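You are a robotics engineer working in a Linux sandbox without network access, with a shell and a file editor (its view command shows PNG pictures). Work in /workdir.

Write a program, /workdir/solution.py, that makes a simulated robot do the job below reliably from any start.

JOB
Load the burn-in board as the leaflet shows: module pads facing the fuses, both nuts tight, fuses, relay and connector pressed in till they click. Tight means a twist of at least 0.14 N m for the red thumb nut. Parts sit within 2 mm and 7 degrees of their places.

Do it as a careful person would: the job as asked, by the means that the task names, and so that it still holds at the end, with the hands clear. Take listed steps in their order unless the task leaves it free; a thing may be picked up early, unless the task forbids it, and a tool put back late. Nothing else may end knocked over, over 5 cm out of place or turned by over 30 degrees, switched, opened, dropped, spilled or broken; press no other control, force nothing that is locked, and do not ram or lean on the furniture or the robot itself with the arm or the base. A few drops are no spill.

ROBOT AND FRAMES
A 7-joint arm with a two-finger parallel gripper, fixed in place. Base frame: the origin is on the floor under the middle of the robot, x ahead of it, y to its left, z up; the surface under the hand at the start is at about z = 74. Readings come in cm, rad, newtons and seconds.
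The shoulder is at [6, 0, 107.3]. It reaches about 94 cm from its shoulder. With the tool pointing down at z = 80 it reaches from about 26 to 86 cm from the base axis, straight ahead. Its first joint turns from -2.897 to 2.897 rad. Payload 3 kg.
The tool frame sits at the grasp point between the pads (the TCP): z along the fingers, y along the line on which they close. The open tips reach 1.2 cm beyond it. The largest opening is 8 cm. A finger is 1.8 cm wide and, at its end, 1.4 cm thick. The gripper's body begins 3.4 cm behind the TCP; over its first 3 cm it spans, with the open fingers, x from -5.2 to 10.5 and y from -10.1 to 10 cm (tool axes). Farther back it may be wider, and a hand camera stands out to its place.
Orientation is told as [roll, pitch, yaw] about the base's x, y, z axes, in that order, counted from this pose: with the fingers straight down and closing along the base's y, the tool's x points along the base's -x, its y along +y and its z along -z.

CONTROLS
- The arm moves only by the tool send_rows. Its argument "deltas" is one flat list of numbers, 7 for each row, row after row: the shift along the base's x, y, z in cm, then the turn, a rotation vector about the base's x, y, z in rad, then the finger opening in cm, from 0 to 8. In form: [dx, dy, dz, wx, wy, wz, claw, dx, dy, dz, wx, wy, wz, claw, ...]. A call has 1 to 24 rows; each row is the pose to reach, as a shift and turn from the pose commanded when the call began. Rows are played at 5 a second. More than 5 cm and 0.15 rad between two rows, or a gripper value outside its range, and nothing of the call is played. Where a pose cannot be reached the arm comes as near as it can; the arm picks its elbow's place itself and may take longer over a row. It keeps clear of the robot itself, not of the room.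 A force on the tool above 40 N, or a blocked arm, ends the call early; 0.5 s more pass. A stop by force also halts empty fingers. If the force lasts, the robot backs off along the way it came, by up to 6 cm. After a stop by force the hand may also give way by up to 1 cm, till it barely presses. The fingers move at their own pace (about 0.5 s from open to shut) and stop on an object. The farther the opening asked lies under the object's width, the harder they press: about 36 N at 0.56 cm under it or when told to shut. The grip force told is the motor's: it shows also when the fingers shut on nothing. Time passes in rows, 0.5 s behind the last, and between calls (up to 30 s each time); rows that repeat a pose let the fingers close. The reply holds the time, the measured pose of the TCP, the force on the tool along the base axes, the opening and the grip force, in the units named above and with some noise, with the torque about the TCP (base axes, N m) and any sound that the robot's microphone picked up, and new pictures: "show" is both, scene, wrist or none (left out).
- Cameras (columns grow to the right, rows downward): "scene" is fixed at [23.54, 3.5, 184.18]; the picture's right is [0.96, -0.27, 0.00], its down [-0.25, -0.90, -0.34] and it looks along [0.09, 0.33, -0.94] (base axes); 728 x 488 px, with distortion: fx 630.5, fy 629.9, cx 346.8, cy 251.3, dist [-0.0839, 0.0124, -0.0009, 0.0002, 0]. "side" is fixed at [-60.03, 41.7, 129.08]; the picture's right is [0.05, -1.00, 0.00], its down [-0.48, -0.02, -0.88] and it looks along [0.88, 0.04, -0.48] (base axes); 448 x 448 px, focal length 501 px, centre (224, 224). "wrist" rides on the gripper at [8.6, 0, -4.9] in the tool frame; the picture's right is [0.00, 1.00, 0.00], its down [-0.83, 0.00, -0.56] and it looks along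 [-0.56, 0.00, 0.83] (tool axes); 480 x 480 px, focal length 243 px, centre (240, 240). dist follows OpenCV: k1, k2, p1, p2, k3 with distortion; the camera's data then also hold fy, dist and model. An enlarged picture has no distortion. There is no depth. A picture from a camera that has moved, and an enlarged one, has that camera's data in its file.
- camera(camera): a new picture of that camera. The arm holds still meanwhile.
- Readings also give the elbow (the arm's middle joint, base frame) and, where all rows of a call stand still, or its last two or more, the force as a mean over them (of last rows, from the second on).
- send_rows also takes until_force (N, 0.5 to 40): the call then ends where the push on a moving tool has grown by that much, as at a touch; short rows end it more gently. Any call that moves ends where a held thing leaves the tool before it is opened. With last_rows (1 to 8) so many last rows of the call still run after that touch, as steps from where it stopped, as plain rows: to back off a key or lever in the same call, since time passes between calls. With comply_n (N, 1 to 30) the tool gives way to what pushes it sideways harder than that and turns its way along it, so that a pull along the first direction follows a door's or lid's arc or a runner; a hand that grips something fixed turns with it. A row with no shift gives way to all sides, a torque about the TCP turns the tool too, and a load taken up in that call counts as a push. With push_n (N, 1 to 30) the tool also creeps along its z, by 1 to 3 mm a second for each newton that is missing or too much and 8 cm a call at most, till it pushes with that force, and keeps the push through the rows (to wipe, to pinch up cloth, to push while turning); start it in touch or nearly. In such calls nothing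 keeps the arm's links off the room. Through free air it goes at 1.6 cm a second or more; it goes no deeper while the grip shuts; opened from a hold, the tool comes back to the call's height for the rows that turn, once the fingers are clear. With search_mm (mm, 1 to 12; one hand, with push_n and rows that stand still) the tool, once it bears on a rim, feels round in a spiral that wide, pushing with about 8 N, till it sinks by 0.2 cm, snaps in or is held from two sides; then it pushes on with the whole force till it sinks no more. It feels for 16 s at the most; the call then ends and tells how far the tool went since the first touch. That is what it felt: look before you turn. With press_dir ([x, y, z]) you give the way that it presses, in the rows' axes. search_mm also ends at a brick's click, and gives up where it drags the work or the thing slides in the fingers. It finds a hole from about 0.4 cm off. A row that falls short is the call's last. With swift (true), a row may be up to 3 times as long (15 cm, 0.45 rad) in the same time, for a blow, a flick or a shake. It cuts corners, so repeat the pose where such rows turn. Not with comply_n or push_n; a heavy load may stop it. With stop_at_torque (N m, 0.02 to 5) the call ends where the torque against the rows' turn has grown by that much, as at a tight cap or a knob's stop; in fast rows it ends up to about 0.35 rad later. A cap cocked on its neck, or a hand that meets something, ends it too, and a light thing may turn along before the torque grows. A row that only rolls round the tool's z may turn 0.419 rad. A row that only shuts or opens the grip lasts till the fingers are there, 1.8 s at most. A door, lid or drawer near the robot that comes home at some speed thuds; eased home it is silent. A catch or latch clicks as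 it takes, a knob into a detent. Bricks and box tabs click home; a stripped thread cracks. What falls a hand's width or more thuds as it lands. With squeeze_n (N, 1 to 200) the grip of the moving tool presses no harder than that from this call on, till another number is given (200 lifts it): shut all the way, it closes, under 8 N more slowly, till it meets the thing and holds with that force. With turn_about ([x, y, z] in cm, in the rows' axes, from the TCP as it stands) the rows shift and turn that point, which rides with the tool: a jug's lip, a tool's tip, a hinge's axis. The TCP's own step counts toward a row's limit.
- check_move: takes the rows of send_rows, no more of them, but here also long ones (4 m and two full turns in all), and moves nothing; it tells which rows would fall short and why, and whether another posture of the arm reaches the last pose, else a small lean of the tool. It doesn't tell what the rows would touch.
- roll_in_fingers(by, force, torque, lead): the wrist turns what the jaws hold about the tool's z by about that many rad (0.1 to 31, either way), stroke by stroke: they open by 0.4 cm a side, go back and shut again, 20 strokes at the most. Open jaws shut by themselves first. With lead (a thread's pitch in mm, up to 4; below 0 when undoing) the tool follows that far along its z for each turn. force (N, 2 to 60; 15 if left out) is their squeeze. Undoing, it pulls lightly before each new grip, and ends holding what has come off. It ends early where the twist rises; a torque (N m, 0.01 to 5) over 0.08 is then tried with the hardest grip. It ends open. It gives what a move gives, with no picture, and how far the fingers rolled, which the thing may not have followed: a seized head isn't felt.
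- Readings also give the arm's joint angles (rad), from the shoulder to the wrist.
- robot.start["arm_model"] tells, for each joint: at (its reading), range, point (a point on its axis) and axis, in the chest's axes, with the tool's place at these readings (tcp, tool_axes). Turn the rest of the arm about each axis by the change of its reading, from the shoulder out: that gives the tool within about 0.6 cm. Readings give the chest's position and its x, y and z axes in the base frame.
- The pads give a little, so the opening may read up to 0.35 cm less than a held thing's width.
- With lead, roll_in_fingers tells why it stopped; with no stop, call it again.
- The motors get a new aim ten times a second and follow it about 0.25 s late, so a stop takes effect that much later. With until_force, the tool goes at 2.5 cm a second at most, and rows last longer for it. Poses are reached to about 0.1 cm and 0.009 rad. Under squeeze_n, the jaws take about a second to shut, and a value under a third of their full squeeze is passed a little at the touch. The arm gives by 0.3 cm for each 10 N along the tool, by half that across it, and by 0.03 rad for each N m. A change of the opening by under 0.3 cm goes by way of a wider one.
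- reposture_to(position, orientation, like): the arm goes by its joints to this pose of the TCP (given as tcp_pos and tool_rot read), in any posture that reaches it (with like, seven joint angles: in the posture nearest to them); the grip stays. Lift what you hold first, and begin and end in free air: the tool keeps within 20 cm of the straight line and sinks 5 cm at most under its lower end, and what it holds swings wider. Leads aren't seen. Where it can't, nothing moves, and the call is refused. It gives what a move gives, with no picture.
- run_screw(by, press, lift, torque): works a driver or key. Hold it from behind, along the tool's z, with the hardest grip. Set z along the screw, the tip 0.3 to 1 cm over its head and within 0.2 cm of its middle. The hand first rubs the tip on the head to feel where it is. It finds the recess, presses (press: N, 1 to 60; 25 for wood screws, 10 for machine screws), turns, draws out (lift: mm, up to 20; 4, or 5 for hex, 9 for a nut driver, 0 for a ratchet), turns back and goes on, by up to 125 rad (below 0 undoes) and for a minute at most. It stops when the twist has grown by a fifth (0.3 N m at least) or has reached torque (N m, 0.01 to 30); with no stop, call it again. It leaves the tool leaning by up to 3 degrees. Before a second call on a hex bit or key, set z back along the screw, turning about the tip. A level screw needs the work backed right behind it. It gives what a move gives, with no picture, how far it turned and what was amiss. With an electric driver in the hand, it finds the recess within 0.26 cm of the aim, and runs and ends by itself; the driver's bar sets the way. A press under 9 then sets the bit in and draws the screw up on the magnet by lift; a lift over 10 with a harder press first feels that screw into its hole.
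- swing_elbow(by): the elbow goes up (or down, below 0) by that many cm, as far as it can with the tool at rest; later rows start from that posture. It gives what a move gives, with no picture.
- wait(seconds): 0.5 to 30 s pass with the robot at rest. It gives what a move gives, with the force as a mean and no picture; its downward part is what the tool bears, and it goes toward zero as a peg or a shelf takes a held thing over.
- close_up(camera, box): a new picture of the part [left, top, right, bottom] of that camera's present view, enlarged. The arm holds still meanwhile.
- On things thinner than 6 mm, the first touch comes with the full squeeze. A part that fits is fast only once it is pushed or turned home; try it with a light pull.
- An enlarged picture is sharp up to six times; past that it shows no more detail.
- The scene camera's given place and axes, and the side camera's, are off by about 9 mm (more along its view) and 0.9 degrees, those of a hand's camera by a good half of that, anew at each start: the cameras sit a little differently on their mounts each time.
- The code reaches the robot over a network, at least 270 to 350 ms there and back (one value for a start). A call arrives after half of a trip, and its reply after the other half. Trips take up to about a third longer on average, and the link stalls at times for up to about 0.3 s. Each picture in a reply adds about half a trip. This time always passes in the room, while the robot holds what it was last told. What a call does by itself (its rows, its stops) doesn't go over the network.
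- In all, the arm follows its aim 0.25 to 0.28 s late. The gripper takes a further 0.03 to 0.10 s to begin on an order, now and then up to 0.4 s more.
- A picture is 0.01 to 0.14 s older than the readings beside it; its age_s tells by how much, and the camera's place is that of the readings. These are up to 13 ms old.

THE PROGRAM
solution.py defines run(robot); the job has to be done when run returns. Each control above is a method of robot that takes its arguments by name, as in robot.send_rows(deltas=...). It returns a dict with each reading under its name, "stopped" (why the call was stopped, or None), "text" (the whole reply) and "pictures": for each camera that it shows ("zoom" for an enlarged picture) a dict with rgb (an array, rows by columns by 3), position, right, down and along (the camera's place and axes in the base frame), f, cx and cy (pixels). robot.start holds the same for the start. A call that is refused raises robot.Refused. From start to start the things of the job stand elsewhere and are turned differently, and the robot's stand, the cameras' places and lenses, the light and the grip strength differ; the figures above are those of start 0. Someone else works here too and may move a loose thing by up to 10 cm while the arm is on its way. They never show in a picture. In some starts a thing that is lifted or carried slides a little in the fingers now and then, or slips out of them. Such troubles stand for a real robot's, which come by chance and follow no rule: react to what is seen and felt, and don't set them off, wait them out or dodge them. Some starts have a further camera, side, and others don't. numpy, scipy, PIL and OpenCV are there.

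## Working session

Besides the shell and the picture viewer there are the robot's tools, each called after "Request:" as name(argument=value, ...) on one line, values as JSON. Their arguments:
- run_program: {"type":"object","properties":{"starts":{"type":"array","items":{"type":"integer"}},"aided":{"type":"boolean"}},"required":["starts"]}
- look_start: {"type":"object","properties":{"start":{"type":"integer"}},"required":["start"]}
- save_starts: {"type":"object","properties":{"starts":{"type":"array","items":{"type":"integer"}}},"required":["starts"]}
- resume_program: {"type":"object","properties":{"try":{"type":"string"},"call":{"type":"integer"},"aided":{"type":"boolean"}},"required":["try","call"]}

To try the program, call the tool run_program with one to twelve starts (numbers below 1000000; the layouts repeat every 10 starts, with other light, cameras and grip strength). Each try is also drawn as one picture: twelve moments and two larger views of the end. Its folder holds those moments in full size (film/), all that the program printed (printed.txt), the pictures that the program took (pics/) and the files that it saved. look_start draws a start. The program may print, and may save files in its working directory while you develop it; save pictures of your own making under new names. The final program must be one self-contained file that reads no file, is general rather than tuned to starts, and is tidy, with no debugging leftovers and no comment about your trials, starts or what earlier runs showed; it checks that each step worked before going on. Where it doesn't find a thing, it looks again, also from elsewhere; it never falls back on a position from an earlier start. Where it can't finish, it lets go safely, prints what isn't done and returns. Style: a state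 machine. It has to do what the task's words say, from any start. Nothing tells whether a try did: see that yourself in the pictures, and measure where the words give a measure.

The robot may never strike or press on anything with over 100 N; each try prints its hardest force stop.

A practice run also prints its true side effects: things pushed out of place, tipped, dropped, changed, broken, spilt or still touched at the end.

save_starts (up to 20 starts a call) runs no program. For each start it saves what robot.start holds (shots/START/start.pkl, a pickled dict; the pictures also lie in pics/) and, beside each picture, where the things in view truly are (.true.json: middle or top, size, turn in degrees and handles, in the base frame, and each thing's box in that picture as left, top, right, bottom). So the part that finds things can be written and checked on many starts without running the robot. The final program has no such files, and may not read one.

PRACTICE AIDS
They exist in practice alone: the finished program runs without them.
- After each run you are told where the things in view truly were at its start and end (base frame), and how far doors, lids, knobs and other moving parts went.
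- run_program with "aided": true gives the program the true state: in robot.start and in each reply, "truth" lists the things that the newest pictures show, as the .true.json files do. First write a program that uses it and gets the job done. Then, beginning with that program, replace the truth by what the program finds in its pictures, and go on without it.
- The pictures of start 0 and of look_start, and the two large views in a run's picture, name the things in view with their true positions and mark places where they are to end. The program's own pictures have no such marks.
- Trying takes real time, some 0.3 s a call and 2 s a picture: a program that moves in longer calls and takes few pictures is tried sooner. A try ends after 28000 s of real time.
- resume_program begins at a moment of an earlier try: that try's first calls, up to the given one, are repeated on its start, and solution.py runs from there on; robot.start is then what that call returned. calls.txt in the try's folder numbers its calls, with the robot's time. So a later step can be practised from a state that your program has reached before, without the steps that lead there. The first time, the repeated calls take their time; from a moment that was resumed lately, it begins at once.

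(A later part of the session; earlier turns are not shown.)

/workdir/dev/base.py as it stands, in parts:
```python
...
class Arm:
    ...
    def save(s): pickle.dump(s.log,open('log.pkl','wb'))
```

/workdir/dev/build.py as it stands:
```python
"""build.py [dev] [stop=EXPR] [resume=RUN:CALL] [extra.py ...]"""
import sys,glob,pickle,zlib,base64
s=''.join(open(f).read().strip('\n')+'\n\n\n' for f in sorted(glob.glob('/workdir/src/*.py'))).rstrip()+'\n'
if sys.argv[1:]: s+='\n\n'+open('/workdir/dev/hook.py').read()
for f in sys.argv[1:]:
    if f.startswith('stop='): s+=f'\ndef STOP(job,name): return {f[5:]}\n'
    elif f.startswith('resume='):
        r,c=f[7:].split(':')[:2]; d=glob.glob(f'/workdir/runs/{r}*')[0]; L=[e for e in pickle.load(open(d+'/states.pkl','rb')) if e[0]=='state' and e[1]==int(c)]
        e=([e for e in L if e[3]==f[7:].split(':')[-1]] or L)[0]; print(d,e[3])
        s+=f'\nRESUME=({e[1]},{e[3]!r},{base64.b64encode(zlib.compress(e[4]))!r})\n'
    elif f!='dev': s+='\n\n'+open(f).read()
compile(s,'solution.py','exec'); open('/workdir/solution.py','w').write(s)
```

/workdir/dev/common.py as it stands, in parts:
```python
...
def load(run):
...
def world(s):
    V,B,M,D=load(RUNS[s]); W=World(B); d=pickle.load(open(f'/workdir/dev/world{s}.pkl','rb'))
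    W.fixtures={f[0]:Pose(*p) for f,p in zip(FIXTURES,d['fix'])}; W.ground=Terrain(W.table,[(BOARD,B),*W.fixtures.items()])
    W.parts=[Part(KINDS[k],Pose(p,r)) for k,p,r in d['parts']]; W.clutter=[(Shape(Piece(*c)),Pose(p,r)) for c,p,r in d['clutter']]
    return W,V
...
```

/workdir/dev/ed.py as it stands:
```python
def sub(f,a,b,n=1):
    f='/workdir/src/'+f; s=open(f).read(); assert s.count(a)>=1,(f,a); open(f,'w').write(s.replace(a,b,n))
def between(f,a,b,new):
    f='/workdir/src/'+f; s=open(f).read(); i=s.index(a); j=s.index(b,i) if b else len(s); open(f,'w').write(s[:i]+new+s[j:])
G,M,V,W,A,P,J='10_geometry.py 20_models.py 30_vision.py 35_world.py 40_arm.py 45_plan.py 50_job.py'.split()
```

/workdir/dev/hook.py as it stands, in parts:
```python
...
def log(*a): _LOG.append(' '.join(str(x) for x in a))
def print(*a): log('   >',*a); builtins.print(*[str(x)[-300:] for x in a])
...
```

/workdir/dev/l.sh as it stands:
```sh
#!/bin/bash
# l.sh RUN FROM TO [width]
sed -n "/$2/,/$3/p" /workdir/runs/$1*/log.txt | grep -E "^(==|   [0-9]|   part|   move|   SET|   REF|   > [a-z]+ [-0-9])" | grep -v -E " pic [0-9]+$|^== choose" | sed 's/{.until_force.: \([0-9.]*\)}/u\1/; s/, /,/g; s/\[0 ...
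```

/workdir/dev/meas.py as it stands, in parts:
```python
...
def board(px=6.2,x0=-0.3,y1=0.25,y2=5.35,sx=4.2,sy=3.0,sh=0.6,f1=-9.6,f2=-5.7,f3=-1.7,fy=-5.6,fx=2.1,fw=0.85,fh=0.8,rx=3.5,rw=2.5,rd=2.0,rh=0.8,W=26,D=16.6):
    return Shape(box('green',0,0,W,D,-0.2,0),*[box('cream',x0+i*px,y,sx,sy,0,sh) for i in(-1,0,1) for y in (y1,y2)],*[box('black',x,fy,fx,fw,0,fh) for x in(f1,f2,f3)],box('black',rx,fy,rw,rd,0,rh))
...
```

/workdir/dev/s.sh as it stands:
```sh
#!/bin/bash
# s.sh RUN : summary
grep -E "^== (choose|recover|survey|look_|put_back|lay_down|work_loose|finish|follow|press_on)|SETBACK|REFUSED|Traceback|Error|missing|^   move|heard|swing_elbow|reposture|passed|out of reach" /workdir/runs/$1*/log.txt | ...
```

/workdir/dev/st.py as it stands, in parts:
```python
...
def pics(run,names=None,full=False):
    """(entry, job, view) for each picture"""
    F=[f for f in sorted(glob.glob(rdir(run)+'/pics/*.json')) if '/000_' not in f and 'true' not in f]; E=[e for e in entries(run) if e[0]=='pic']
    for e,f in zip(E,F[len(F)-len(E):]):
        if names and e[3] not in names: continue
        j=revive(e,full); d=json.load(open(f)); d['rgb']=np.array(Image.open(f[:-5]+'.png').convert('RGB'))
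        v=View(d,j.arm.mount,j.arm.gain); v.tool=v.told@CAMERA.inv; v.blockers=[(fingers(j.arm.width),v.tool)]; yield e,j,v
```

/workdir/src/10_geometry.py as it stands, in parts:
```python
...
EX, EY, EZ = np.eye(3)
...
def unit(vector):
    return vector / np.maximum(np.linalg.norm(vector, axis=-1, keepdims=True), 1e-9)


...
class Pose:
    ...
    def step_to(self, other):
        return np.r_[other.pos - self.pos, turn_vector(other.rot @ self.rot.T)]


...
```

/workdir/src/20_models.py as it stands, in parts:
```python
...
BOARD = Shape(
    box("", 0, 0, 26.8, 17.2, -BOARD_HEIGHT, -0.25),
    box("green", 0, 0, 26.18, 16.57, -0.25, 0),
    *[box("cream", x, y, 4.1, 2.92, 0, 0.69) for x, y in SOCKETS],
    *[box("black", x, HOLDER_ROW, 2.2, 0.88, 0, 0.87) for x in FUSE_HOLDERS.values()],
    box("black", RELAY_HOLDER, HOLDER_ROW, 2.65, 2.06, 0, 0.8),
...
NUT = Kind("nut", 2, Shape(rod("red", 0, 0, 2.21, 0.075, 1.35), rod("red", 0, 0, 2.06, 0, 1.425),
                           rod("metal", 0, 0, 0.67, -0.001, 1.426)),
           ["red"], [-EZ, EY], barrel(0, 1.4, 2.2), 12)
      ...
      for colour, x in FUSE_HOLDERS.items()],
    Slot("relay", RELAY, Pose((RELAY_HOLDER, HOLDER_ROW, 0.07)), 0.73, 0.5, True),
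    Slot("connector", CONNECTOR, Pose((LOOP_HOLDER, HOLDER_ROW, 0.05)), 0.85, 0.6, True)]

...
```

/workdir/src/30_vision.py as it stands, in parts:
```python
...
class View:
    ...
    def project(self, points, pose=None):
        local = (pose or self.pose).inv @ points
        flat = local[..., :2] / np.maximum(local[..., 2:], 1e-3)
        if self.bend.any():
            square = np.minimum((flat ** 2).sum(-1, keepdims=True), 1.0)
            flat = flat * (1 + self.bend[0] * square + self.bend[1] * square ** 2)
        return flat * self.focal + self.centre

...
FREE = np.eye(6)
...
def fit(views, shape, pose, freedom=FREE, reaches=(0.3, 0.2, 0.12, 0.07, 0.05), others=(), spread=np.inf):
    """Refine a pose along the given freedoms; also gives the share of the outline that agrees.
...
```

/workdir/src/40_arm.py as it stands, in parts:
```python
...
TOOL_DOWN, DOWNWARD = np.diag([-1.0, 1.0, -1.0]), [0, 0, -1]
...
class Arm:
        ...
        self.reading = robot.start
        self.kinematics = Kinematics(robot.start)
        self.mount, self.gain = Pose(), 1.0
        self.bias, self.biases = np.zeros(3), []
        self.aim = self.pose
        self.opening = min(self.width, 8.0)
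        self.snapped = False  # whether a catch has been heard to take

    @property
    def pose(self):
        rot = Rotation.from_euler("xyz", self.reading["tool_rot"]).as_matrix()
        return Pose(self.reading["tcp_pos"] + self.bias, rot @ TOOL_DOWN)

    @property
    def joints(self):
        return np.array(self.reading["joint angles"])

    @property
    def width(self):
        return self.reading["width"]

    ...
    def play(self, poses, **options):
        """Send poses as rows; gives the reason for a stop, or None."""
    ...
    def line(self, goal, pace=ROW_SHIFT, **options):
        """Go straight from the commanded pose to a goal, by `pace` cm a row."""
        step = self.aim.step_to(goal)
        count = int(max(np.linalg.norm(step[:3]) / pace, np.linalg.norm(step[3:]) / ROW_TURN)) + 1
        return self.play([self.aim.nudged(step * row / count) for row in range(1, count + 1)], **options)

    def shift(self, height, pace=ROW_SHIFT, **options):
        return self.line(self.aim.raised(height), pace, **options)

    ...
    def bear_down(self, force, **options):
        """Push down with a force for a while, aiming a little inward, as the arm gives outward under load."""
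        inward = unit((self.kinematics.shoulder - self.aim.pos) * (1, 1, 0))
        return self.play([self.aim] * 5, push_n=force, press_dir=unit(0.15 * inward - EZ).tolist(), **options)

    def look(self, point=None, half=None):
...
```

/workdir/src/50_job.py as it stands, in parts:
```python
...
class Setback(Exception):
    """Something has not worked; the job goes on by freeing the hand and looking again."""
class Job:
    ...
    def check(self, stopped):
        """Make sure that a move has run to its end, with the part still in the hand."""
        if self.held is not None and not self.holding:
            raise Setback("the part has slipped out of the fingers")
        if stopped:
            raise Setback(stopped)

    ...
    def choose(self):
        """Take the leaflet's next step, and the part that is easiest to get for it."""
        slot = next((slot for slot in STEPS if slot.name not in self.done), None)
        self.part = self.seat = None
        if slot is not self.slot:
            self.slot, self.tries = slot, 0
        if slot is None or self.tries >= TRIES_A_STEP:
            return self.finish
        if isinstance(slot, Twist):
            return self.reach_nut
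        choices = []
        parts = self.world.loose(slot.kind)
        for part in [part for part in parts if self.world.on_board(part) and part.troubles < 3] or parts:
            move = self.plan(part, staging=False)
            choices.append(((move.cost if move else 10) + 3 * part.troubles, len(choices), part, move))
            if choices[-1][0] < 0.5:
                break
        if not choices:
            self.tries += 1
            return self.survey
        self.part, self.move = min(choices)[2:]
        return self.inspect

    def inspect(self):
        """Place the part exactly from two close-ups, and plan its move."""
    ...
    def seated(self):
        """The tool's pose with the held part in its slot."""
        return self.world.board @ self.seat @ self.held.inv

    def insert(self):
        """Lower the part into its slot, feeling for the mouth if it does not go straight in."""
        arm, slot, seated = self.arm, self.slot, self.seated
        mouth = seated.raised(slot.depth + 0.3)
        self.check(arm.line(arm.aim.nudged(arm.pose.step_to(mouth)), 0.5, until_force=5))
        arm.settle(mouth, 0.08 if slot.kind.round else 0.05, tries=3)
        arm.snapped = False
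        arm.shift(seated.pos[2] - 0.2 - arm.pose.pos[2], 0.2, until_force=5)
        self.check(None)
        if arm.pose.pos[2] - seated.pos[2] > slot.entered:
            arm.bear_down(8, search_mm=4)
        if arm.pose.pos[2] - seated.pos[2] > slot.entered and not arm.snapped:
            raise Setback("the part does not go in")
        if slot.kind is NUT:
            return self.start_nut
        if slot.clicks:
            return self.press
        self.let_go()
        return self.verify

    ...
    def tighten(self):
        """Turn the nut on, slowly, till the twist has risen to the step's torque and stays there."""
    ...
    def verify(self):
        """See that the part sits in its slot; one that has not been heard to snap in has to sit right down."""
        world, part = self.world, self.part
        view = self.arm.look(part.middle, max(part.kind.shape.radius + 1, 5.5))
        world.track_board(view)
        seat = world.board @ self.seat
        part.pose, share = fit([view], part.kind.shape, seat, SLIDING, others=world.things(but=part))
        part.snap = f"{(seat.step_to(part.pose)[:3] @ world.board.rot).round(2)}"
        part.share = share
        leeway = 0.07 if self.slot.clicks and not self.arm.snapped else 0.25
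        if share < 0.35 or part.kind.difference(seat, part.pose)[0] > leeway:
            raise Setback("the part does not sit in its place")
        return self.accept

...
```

```bash
cd /workdir && ls runs/034*/pics | tail -8; ls runs/034*/; python3 - <<'EOF'
import json,glob
d=json.load(open(glob.glob('/workdir/shots/0/pics/*wrist*.true.json')[0])); print(d if not isinstance(d,list) else [t['name'] for t in d])
EOF
cd dev; cat > t50.py <<'EOF'
from st import *
from PIL import Image
ims=[]
for e,j,v in pics('034',('verify','press')):
    s=j.slot; seat=j.world.board@s.pose; im=np.clip(v.rgb,0,255).astype('u1').copy()
    for a,b in s.kind.shape.edges:
        if a[2]>.72 and b[2]>.72: cv2.line(im,*[tuple(np.round(v.project(seat@p)*8).astype(int)) for p in (a,b)],(255,0,255),1,cv2.LINE_AA,3)
    c=v.project(seat@(0,0,1.5)).astype(int); im=cv2.copyMakeBorder(im,130,130,130,130,0)[c[1]:c[1]+260,c[0]:c[0]+260]; ims.append(cv2.resize(im,(380,380)))
    p,sh=fit([v],s.kind.shape,seat,FREE[[2,3,4]],others=[(BOARD,j.world.board)]); print(e[1],e[3],round(sh,2),(seat.step_to(p).reshape(2,3)@j.world.board.rot).round(3).tolist())
Image.fromarray(np.hstack(ims)).save('/workdir/pics/a.png')
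EOF
python3 t50.py
```

```text
089_zoom.json
089_zoom.png
101_zoom.json
101_zoom.png
111_zoom.json
111_zoom.png
123_zoom.json
123_zoom.png
calls.txt
film
film.png
log.txt
pics
printed.txt
solution.py
states.pkl
{'time_s': 0.0, 'things': [{'name': 'camera module', 'centre': [-0.7, 50.8, 75.3], 'size': [3.4, 2.2, 2.6], 'yaw': -158.0, 'tilt': 0, 'foot_top_z': [74.0, 76.6], 'box': [255, 76, 279, 111]}, {'name': 'lens hood', 'centre': [20.2, 34.3, 74.9], 'size': [1.5, 1.4, 1.8], 'yaw': -172.0, 'tilt': 0, 'foot_top_z': [74.0, 75.8], 'box': [163, 226, 174, 238]}, {'name': 'camera module', 'centre': [25.2, 73.0, 75.3], 'size': [3.4, 2.2, 2.6], 'yaw': 90.0, 'tilt': 0, 'foot_top_z': [74.0, 76.6], 'box': [365, 247, 389, 262]}, {'name': 'lens hood', 'centre': [26.8, 29.6, 74.9], 'size': [1.5, 1.4, 1.8], 'yaw': 61.0, 'tilt': 0, 'foot_top_z': [74.0, 75.8], 'box': [144, 255, 155, 267]}, {'name': 'camera module', 'centre': [23.3, 62.5, 75.8], 'size': [3.4, 2.2, 2.6], 'yaw': -45.0, 'tilt': 0, 'foot_top_z': [74.5, 77.1], 'box': [313, 236, 336, 257]}, {'name': 'lens hood', 'centre': [4.3, 57.1, 75.4], 'size': [1.5, 1.4, 1.8], 'yaw': 162.0, 'tilt': 0, 'foot_top_z': [74.5, 76.3], 'box': [305, 130, 319, 144]}, {'name': 'camera module', 'centre': [15.9, 77.6, 75.3], 'size': [3.4, 2.2, 2.6], 'yaw': 144.0, 'tilt': 0, 'foot_top_z': [74.0, 76.6], 'box': [407, 197, 436, 220]}, {'name': 'lens hood', 'centre': [11.6, 37.1, 74.9], 'size': [1.5, 1.4, 1.8], 'yaw': 1.0, 'tilt': 0, 'foot_top_z': [74.0, 75.8], 'box': [170, 179, 182, 192]}, {'name': 'camera module', 'centre': [4.3, 47.3, 75.3], 'size': [3.4, 2.2, 2.6], 'yaw': 174.0, 'tilt': 0, 'foot_top_z': [74.0, 76.6], 'box': [233, 121, 250, 149]}, {'name': 'lens hood', 'centre': [-5.2, 57.4, 74.9], 'size': [1.5, 1.4, 1.8], 'yaw': -19.0, 'tilt': 0, 'foot_top_z':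 [74.0, 75.8], 'box': [318, 41, 335, 58]}, {'name': 'camera module', 'centre': [13.0, 55.0, 75.8], 'size': [3.4, 2.2, 2.6], 'yaw': -174.0, 'tilt': 0, 'foot_top_z': [74.5, 77.1], 'box': [282, 182, 297, 205]}, {'name': 'lens hood', 'centre': [29.1, 24.3, 74.9], 'size': [1.5, 1.4, 1.8], 'yaw': -103.0, 'tilt': 0, 'foot_top_z': [74.0, 75.8], 'box': [119, 264, 131, 276]}, {'name': 'hold-down plate', 'centre': [56.6, 27.2, 76.5], 'size': [24.0, 7.8, 2.2], 'yaw': -45.0, 'tilt': 0, 'foot_top_z': [75.4, 77.6], 'box': [147, 325, 205, 376]}, {'name': 'red thumb nut', 'centre': [40.2, 51.3, 74.7], 'size': [2.2, 2.2, 1.4], 'yaw': 122.0, 'tilt': 0, 'foot_top_z': [74.0, 75.4], 'box': [254, 302, 265, 313]}, {'name': 'red thumb nut', 'centre': [44.5, 13.0, 75.2], 'size': [2.2, 2.2, 1.4], 'yaw': -146.0, 'tilt': 0, 'foot_top_z': [74.5, 75.9], 'box': [88, 316, 100, 327]}, {'name': 'purple blade fuse', 'centre': [57.7, 12.9, 74.8], 'size': [1.9, 0.5, 1.9], 'yaw': -38.0, 'tilt': 90, 'foot_top_z': [74.5, 75.0]}]}
57 press 0.96 [[0.0, 0.0, 0.175], [0.067, -0.012, 0.0]]
67 verify 0.75 [[0.0, 0.0, 0.201], [0.089, -0.011, -0.0]]
91 press 1.0 [[0.0, 0.0, 0.054], [0.06, 0.008, 0.0]]
101 verify 0.93 [[0.0, 0.0, 0.037], [0.05, -0.005, -0.0]]
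```

View /workdir/pics/a.png

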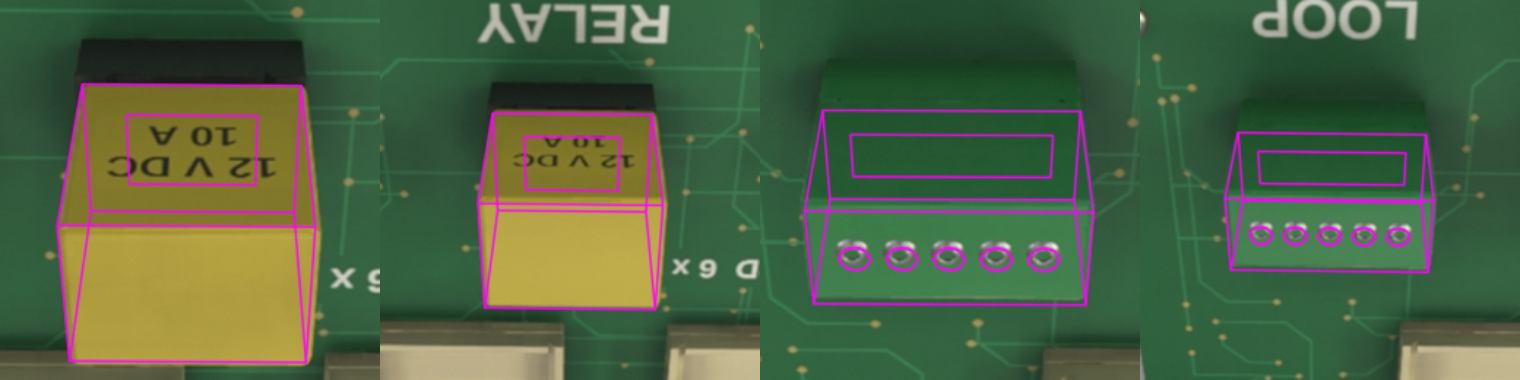

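```bash
cd /workdir/dev && cat > /tmp/e.py <<'EOF'
from ed import *
sub(A,'''        """Push down with a force for a while, aiming a little inward, as the arm gives outward under load."""
        inward = unit((self.kinematics.shoulder - self.aim.pos) * (1, 1, 0))
        return self.play([self.aim] * 5, push_n=force, press_dir=unit(0.15 * inward - EZ).tolist(), **options)
''','''        """Push straight down with a force for a while."""
        return self.play([self.aim] * 5, push_n=force, press_dir=DOWNWARD, **options)
''')
between(J,'        arm.snapped = False\n        arm.shift(seated','        if slot.kind is NUT:\n            return self.start_nut','''        arm.shift(seated.pos[2] - 0.2 - arm.pose.pos[2], 0.2, until_force=5)
        self.check(None)
        # A straight push comes first, since feeling about would cock a part that is in the mouth already.
        for options in ({}, {"search_mm": 4}):
            if not self.entered:
                arm.bear_down(9, **options)
        if not self.entered:
            raise Setback("the part does not go in")
''')
sub(J,'''    def insert(self):''','''    @property
    def entered(self):
        return self.arm.snapped or self.arm.pose.pos[2] - self.seated.pos[2] < self.slot.entered

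    def insert(self):''')
sub(J,'            self.slot, self.tries = slot, 0\n','            self.slot, self.tries, self.arm.snapped = slot, 0, False\n')
sub(J,'        leeway = 0.07 if self.slot.clicks and not self.arm.snapped else 0.25\n','        leeway = 0.25 if not self.slot.clicks else 0.5 if self.arm.snapped else 0.07\n')
sub(M,'0.73, 0.5, True)','0.73, 0.56, True)')
sub(M,'0.85, 0.6, True)','0.85, 0.66, True)')
EOF
PYTHONPATH=. python3 /tmp/e.py; cd ..; grep -h "heard" runs/0[23]*/log.txt | grep -o "'heard': '[a-z ]*'" | sort | uniq -c; grep -h -B12 "'heard'" runs/0[23]*/log.txt | grep "^== " | awk '{print $2,$4,$5}' | sed 's/ w[0-9]*$//' | sort | uniq -c; python3 dev/build.py "stop=GIVEUP(job,name,each=4,early=5,total=12)"
```

```text
     26 'heard': 'snap'
      5 carry connector
      5 carry orange fuse
      4 carry purple fuse
      5 carry red fuse
      5 carry relay
      5 insert connector
      5 insert orange fuse
      4 insert purple fuse
      5 insert red fuse
      6 insert relay
      1 press connector
      2 press orange fuse
      5 press relay
```

Request:
run_program(starts=[49])

```text
start 49: the program ran to its end; ended at 1369 s after 713 calls; force stops 0; side effects: none; picture: runs/035_start49/film.png
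truly, at the start (base frame, cm): camera module middle [60.3, 11.8, 75.8], turned -117.0 degrees; lens hood middle [63.5, 20.5, 74.9], turned 121.0 degrees; camera module middle [70.1, -1.6, 75.8], turned -135.0 degrees; lens hood middle [61.3, 23.1, 74.9], turned 23.0 degrees; camera module middle [70.9, 24.5, 75.3], turned 131.0 degrees; lens hood middle [88.8, -8.1, 74.9], turned 44.0 degrees; camera module middle [46.5, 12.9, 75.3], turned -177.0 degrees; lens hood middle [76.8, -4.9, 74.9], turned -75.0 degrees; camera module middle [37.5, -5.2, 75.3], turned -50.0 degrees; lens hood middle [79.6, 4.2, 74.9], turned 126.0 degrees; camera module middle [54.5, 18.5, 75.3], turned -54.0 degrees; lens hood middle [59.9, 3.6, 75.4], turned 131.0 degrees; hold-down plate middle [28.9, -46.1, 76.5], turned -126.0 degrees; red thumb nut middle [11.1, -32.5, 75.2], turned 132.0 degrees; red thumb nut middle [10.6, -43.3, 74.7], turned 119.0 degrees; purple blade fuse middle [24.1, -23.1, 74.8], turned -126.0 degrees
truly, at the end (base frame, cm): camera module middle [47.0, -14.1, 77.0], turned -135.0 degrees; lens hood middle [51.1, -9.8, 78.3], turned 60.0 degrees; camera module middle [42.7, -18.4, 77.0], turned -135.0 degrees; camera module middle [51.4, -9.6, 77.0], turned -135.0 degrees; lens hood middle [54.7, -13.4, 78.3], turned 14.0 degrees; camera module middle [55.0, -13.2, 77.0], turned -135.0 degrees; lens hood middle [50.4, -17.9, 78.3], turned -45.0 degrees; camera module middle [46.3, -22.0, 77.0], turned -134.0 degrees; lens hood middle [42.5, -18.7, 78.3], turned 66.0 degrees; camera module middle [50.7, -17.7, 77.0], turned -135.0 degrees; lens hood middle [46.8, -14.4, 78.3], turned 175.0 degrees; hold-down plate middle [48.6, -16.0, 80.3], turned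 -135.0 degrees; red thumb nut middle [56.2, -8.4, 80.4], turned 50.0 degrees; red thumb nut middle [41.0, -23.8, 80.4], turned -168.0 degrees; purple blade fuse middle [49.5, -3.3, 76.6], turned -134.0 degrees; orange blade fuse middle [46.7, -6.0, 76.6], turned -135.0 degrees
hood 1: the fingers closed to 0.00 cm, not on the part
gap 0.63 0.8132530120481928
gap 0.028 0.8104575163398693
gap 0.472 0.6867469879518072
gap 0.033 0.6907894736842105
gap 0.037 0.8855421686746988
gap 0.034 0.9523809523809523
gap 0.037 0.803680981595092
gap 0.069 0.9764705882352941
gap 0.04 0.8121212121212121
gap 0.022 0.7916666666666666
real 2130 sim 1369.0 calls 713 pics 131 done 24
```

```bash
cd /workdir; cat > dev/r.sh <<'EOF'
#!/bin/bash
# r.sh RUN : result summary
cd /workdir; dev/s.sh $1 120 | grep -v "^== choose\|move carry cost 0\.[01]\|swing_elbow\|move swing\|== lay_down\|heard\|it sank"; echo snaps $(grep -c "snap'" runs/$1*/log.txt) searches $(grep -c "search_mm" runs/$1*/log.txt); dev/l.sh $1 "== tighten.*tightening" "== inspect.*purple" 120 | grep -E "^== tighten|r1 .*Tz 0\.[2-9]" | sed 's/.*Tz/Tz/' | tr '\n' ' '; echo; cd dev; python3 t48.py $1 | grep -v connector; grep -A3 "^== verify.*connector" ../runs/$1*/log.txt | grep part
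EOF
chmod +x dev/r.sh; dev/r.sh 035
```

```text
== survey @19 w34
 missing []
 move carry cost 0.31 lean [6,6] area 0.92
 SETBACK the fingers closed to 0.00 cm,not on the part
== recover @172 hood 1 w386
== look_nearby @174 hood 1 w388
 move carry cost 0.49 lean [12,12] area 0.72
 move carry cost 0.37 lean [0,0] area 0.82
 move carry cost 0.43 lean [4,3] area 0.49
 move lay_down cost 1.8 lean [15,15] area 0.27
 move lay_down cost 1.39 lean [15,15] area 0.33
 move lay_down cost 4.78 lean [30,57] area 0.43
 move lay_down cost 4.99 lean [61,30] area 0.97
 move lay_down cost 3.85 lean [56,33] area 0.86
 move lay_down cost 5.0 lean [36,51] area 0.94
 707 t1359 r7 [0.0,0.0,-1.34] {'until_force': 5} -> err [0.04,-0.03,0.03] F [1.2,-0.8,-1.0] w 2.95 stopped in row 7: TOU
== finish @711 w2126
snaps 5 searches 1
== tighten @408 tightening nut 1 w1181 Tz 0.2 q7 -1.112  Tz 0.24 q7 -2.145  == tighten @441 tightening nut 2 w1305 Tz 0.21 q7 -0.3  Tz 0.2 q7 -0.237  Tz 0.21 q7 -0.183  Tz 0.23 q7 -0.162  
035 purple fuse 3 0.98 [ 0.04 -0.04 -0.02] [-1.8  0.1  0.2] | z only -0.04 0.7
035 orange fuse 5 0.99 [-0.06 -0.01 -0.03] [-2.6 -0.1 -0.2] | z only 0.0 0.37
035 red fuse 3 1.0 [-0.03 -0.03  0.02] [-0.8 -0.  -1. ] | z only -0.01 0.76
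035 relay 2 0.89 [-0.02 -0.07  0.03] [-0.5 -0.5 -1. ] | z only -0.03 0.65
   part [9.21, -5.63, 1.35] tilt 0.0 share 0.89 [ 0.01 -0.03  0.  ] board 0.9 [ 0.06 -0.06]
```

```bash
cd /workdir; ls; ls runs | tail -8; wc -l src/* solution.py
```

```text
dev
pics
runs
shots
solution.py
src
start0
029_start58
029_start68
030_start68
031_start41
032_start45
033_start43
034_start40
035_start49
   205 src/10_geometry.py
   236 src/20_models.py
   341 src/30_vision.py
   269 src/35_world.py
   215 src/40_arm.py
   196 src/45_plan.py
   608 src/50_job.py
  2161 solution.py
  4231 total
```

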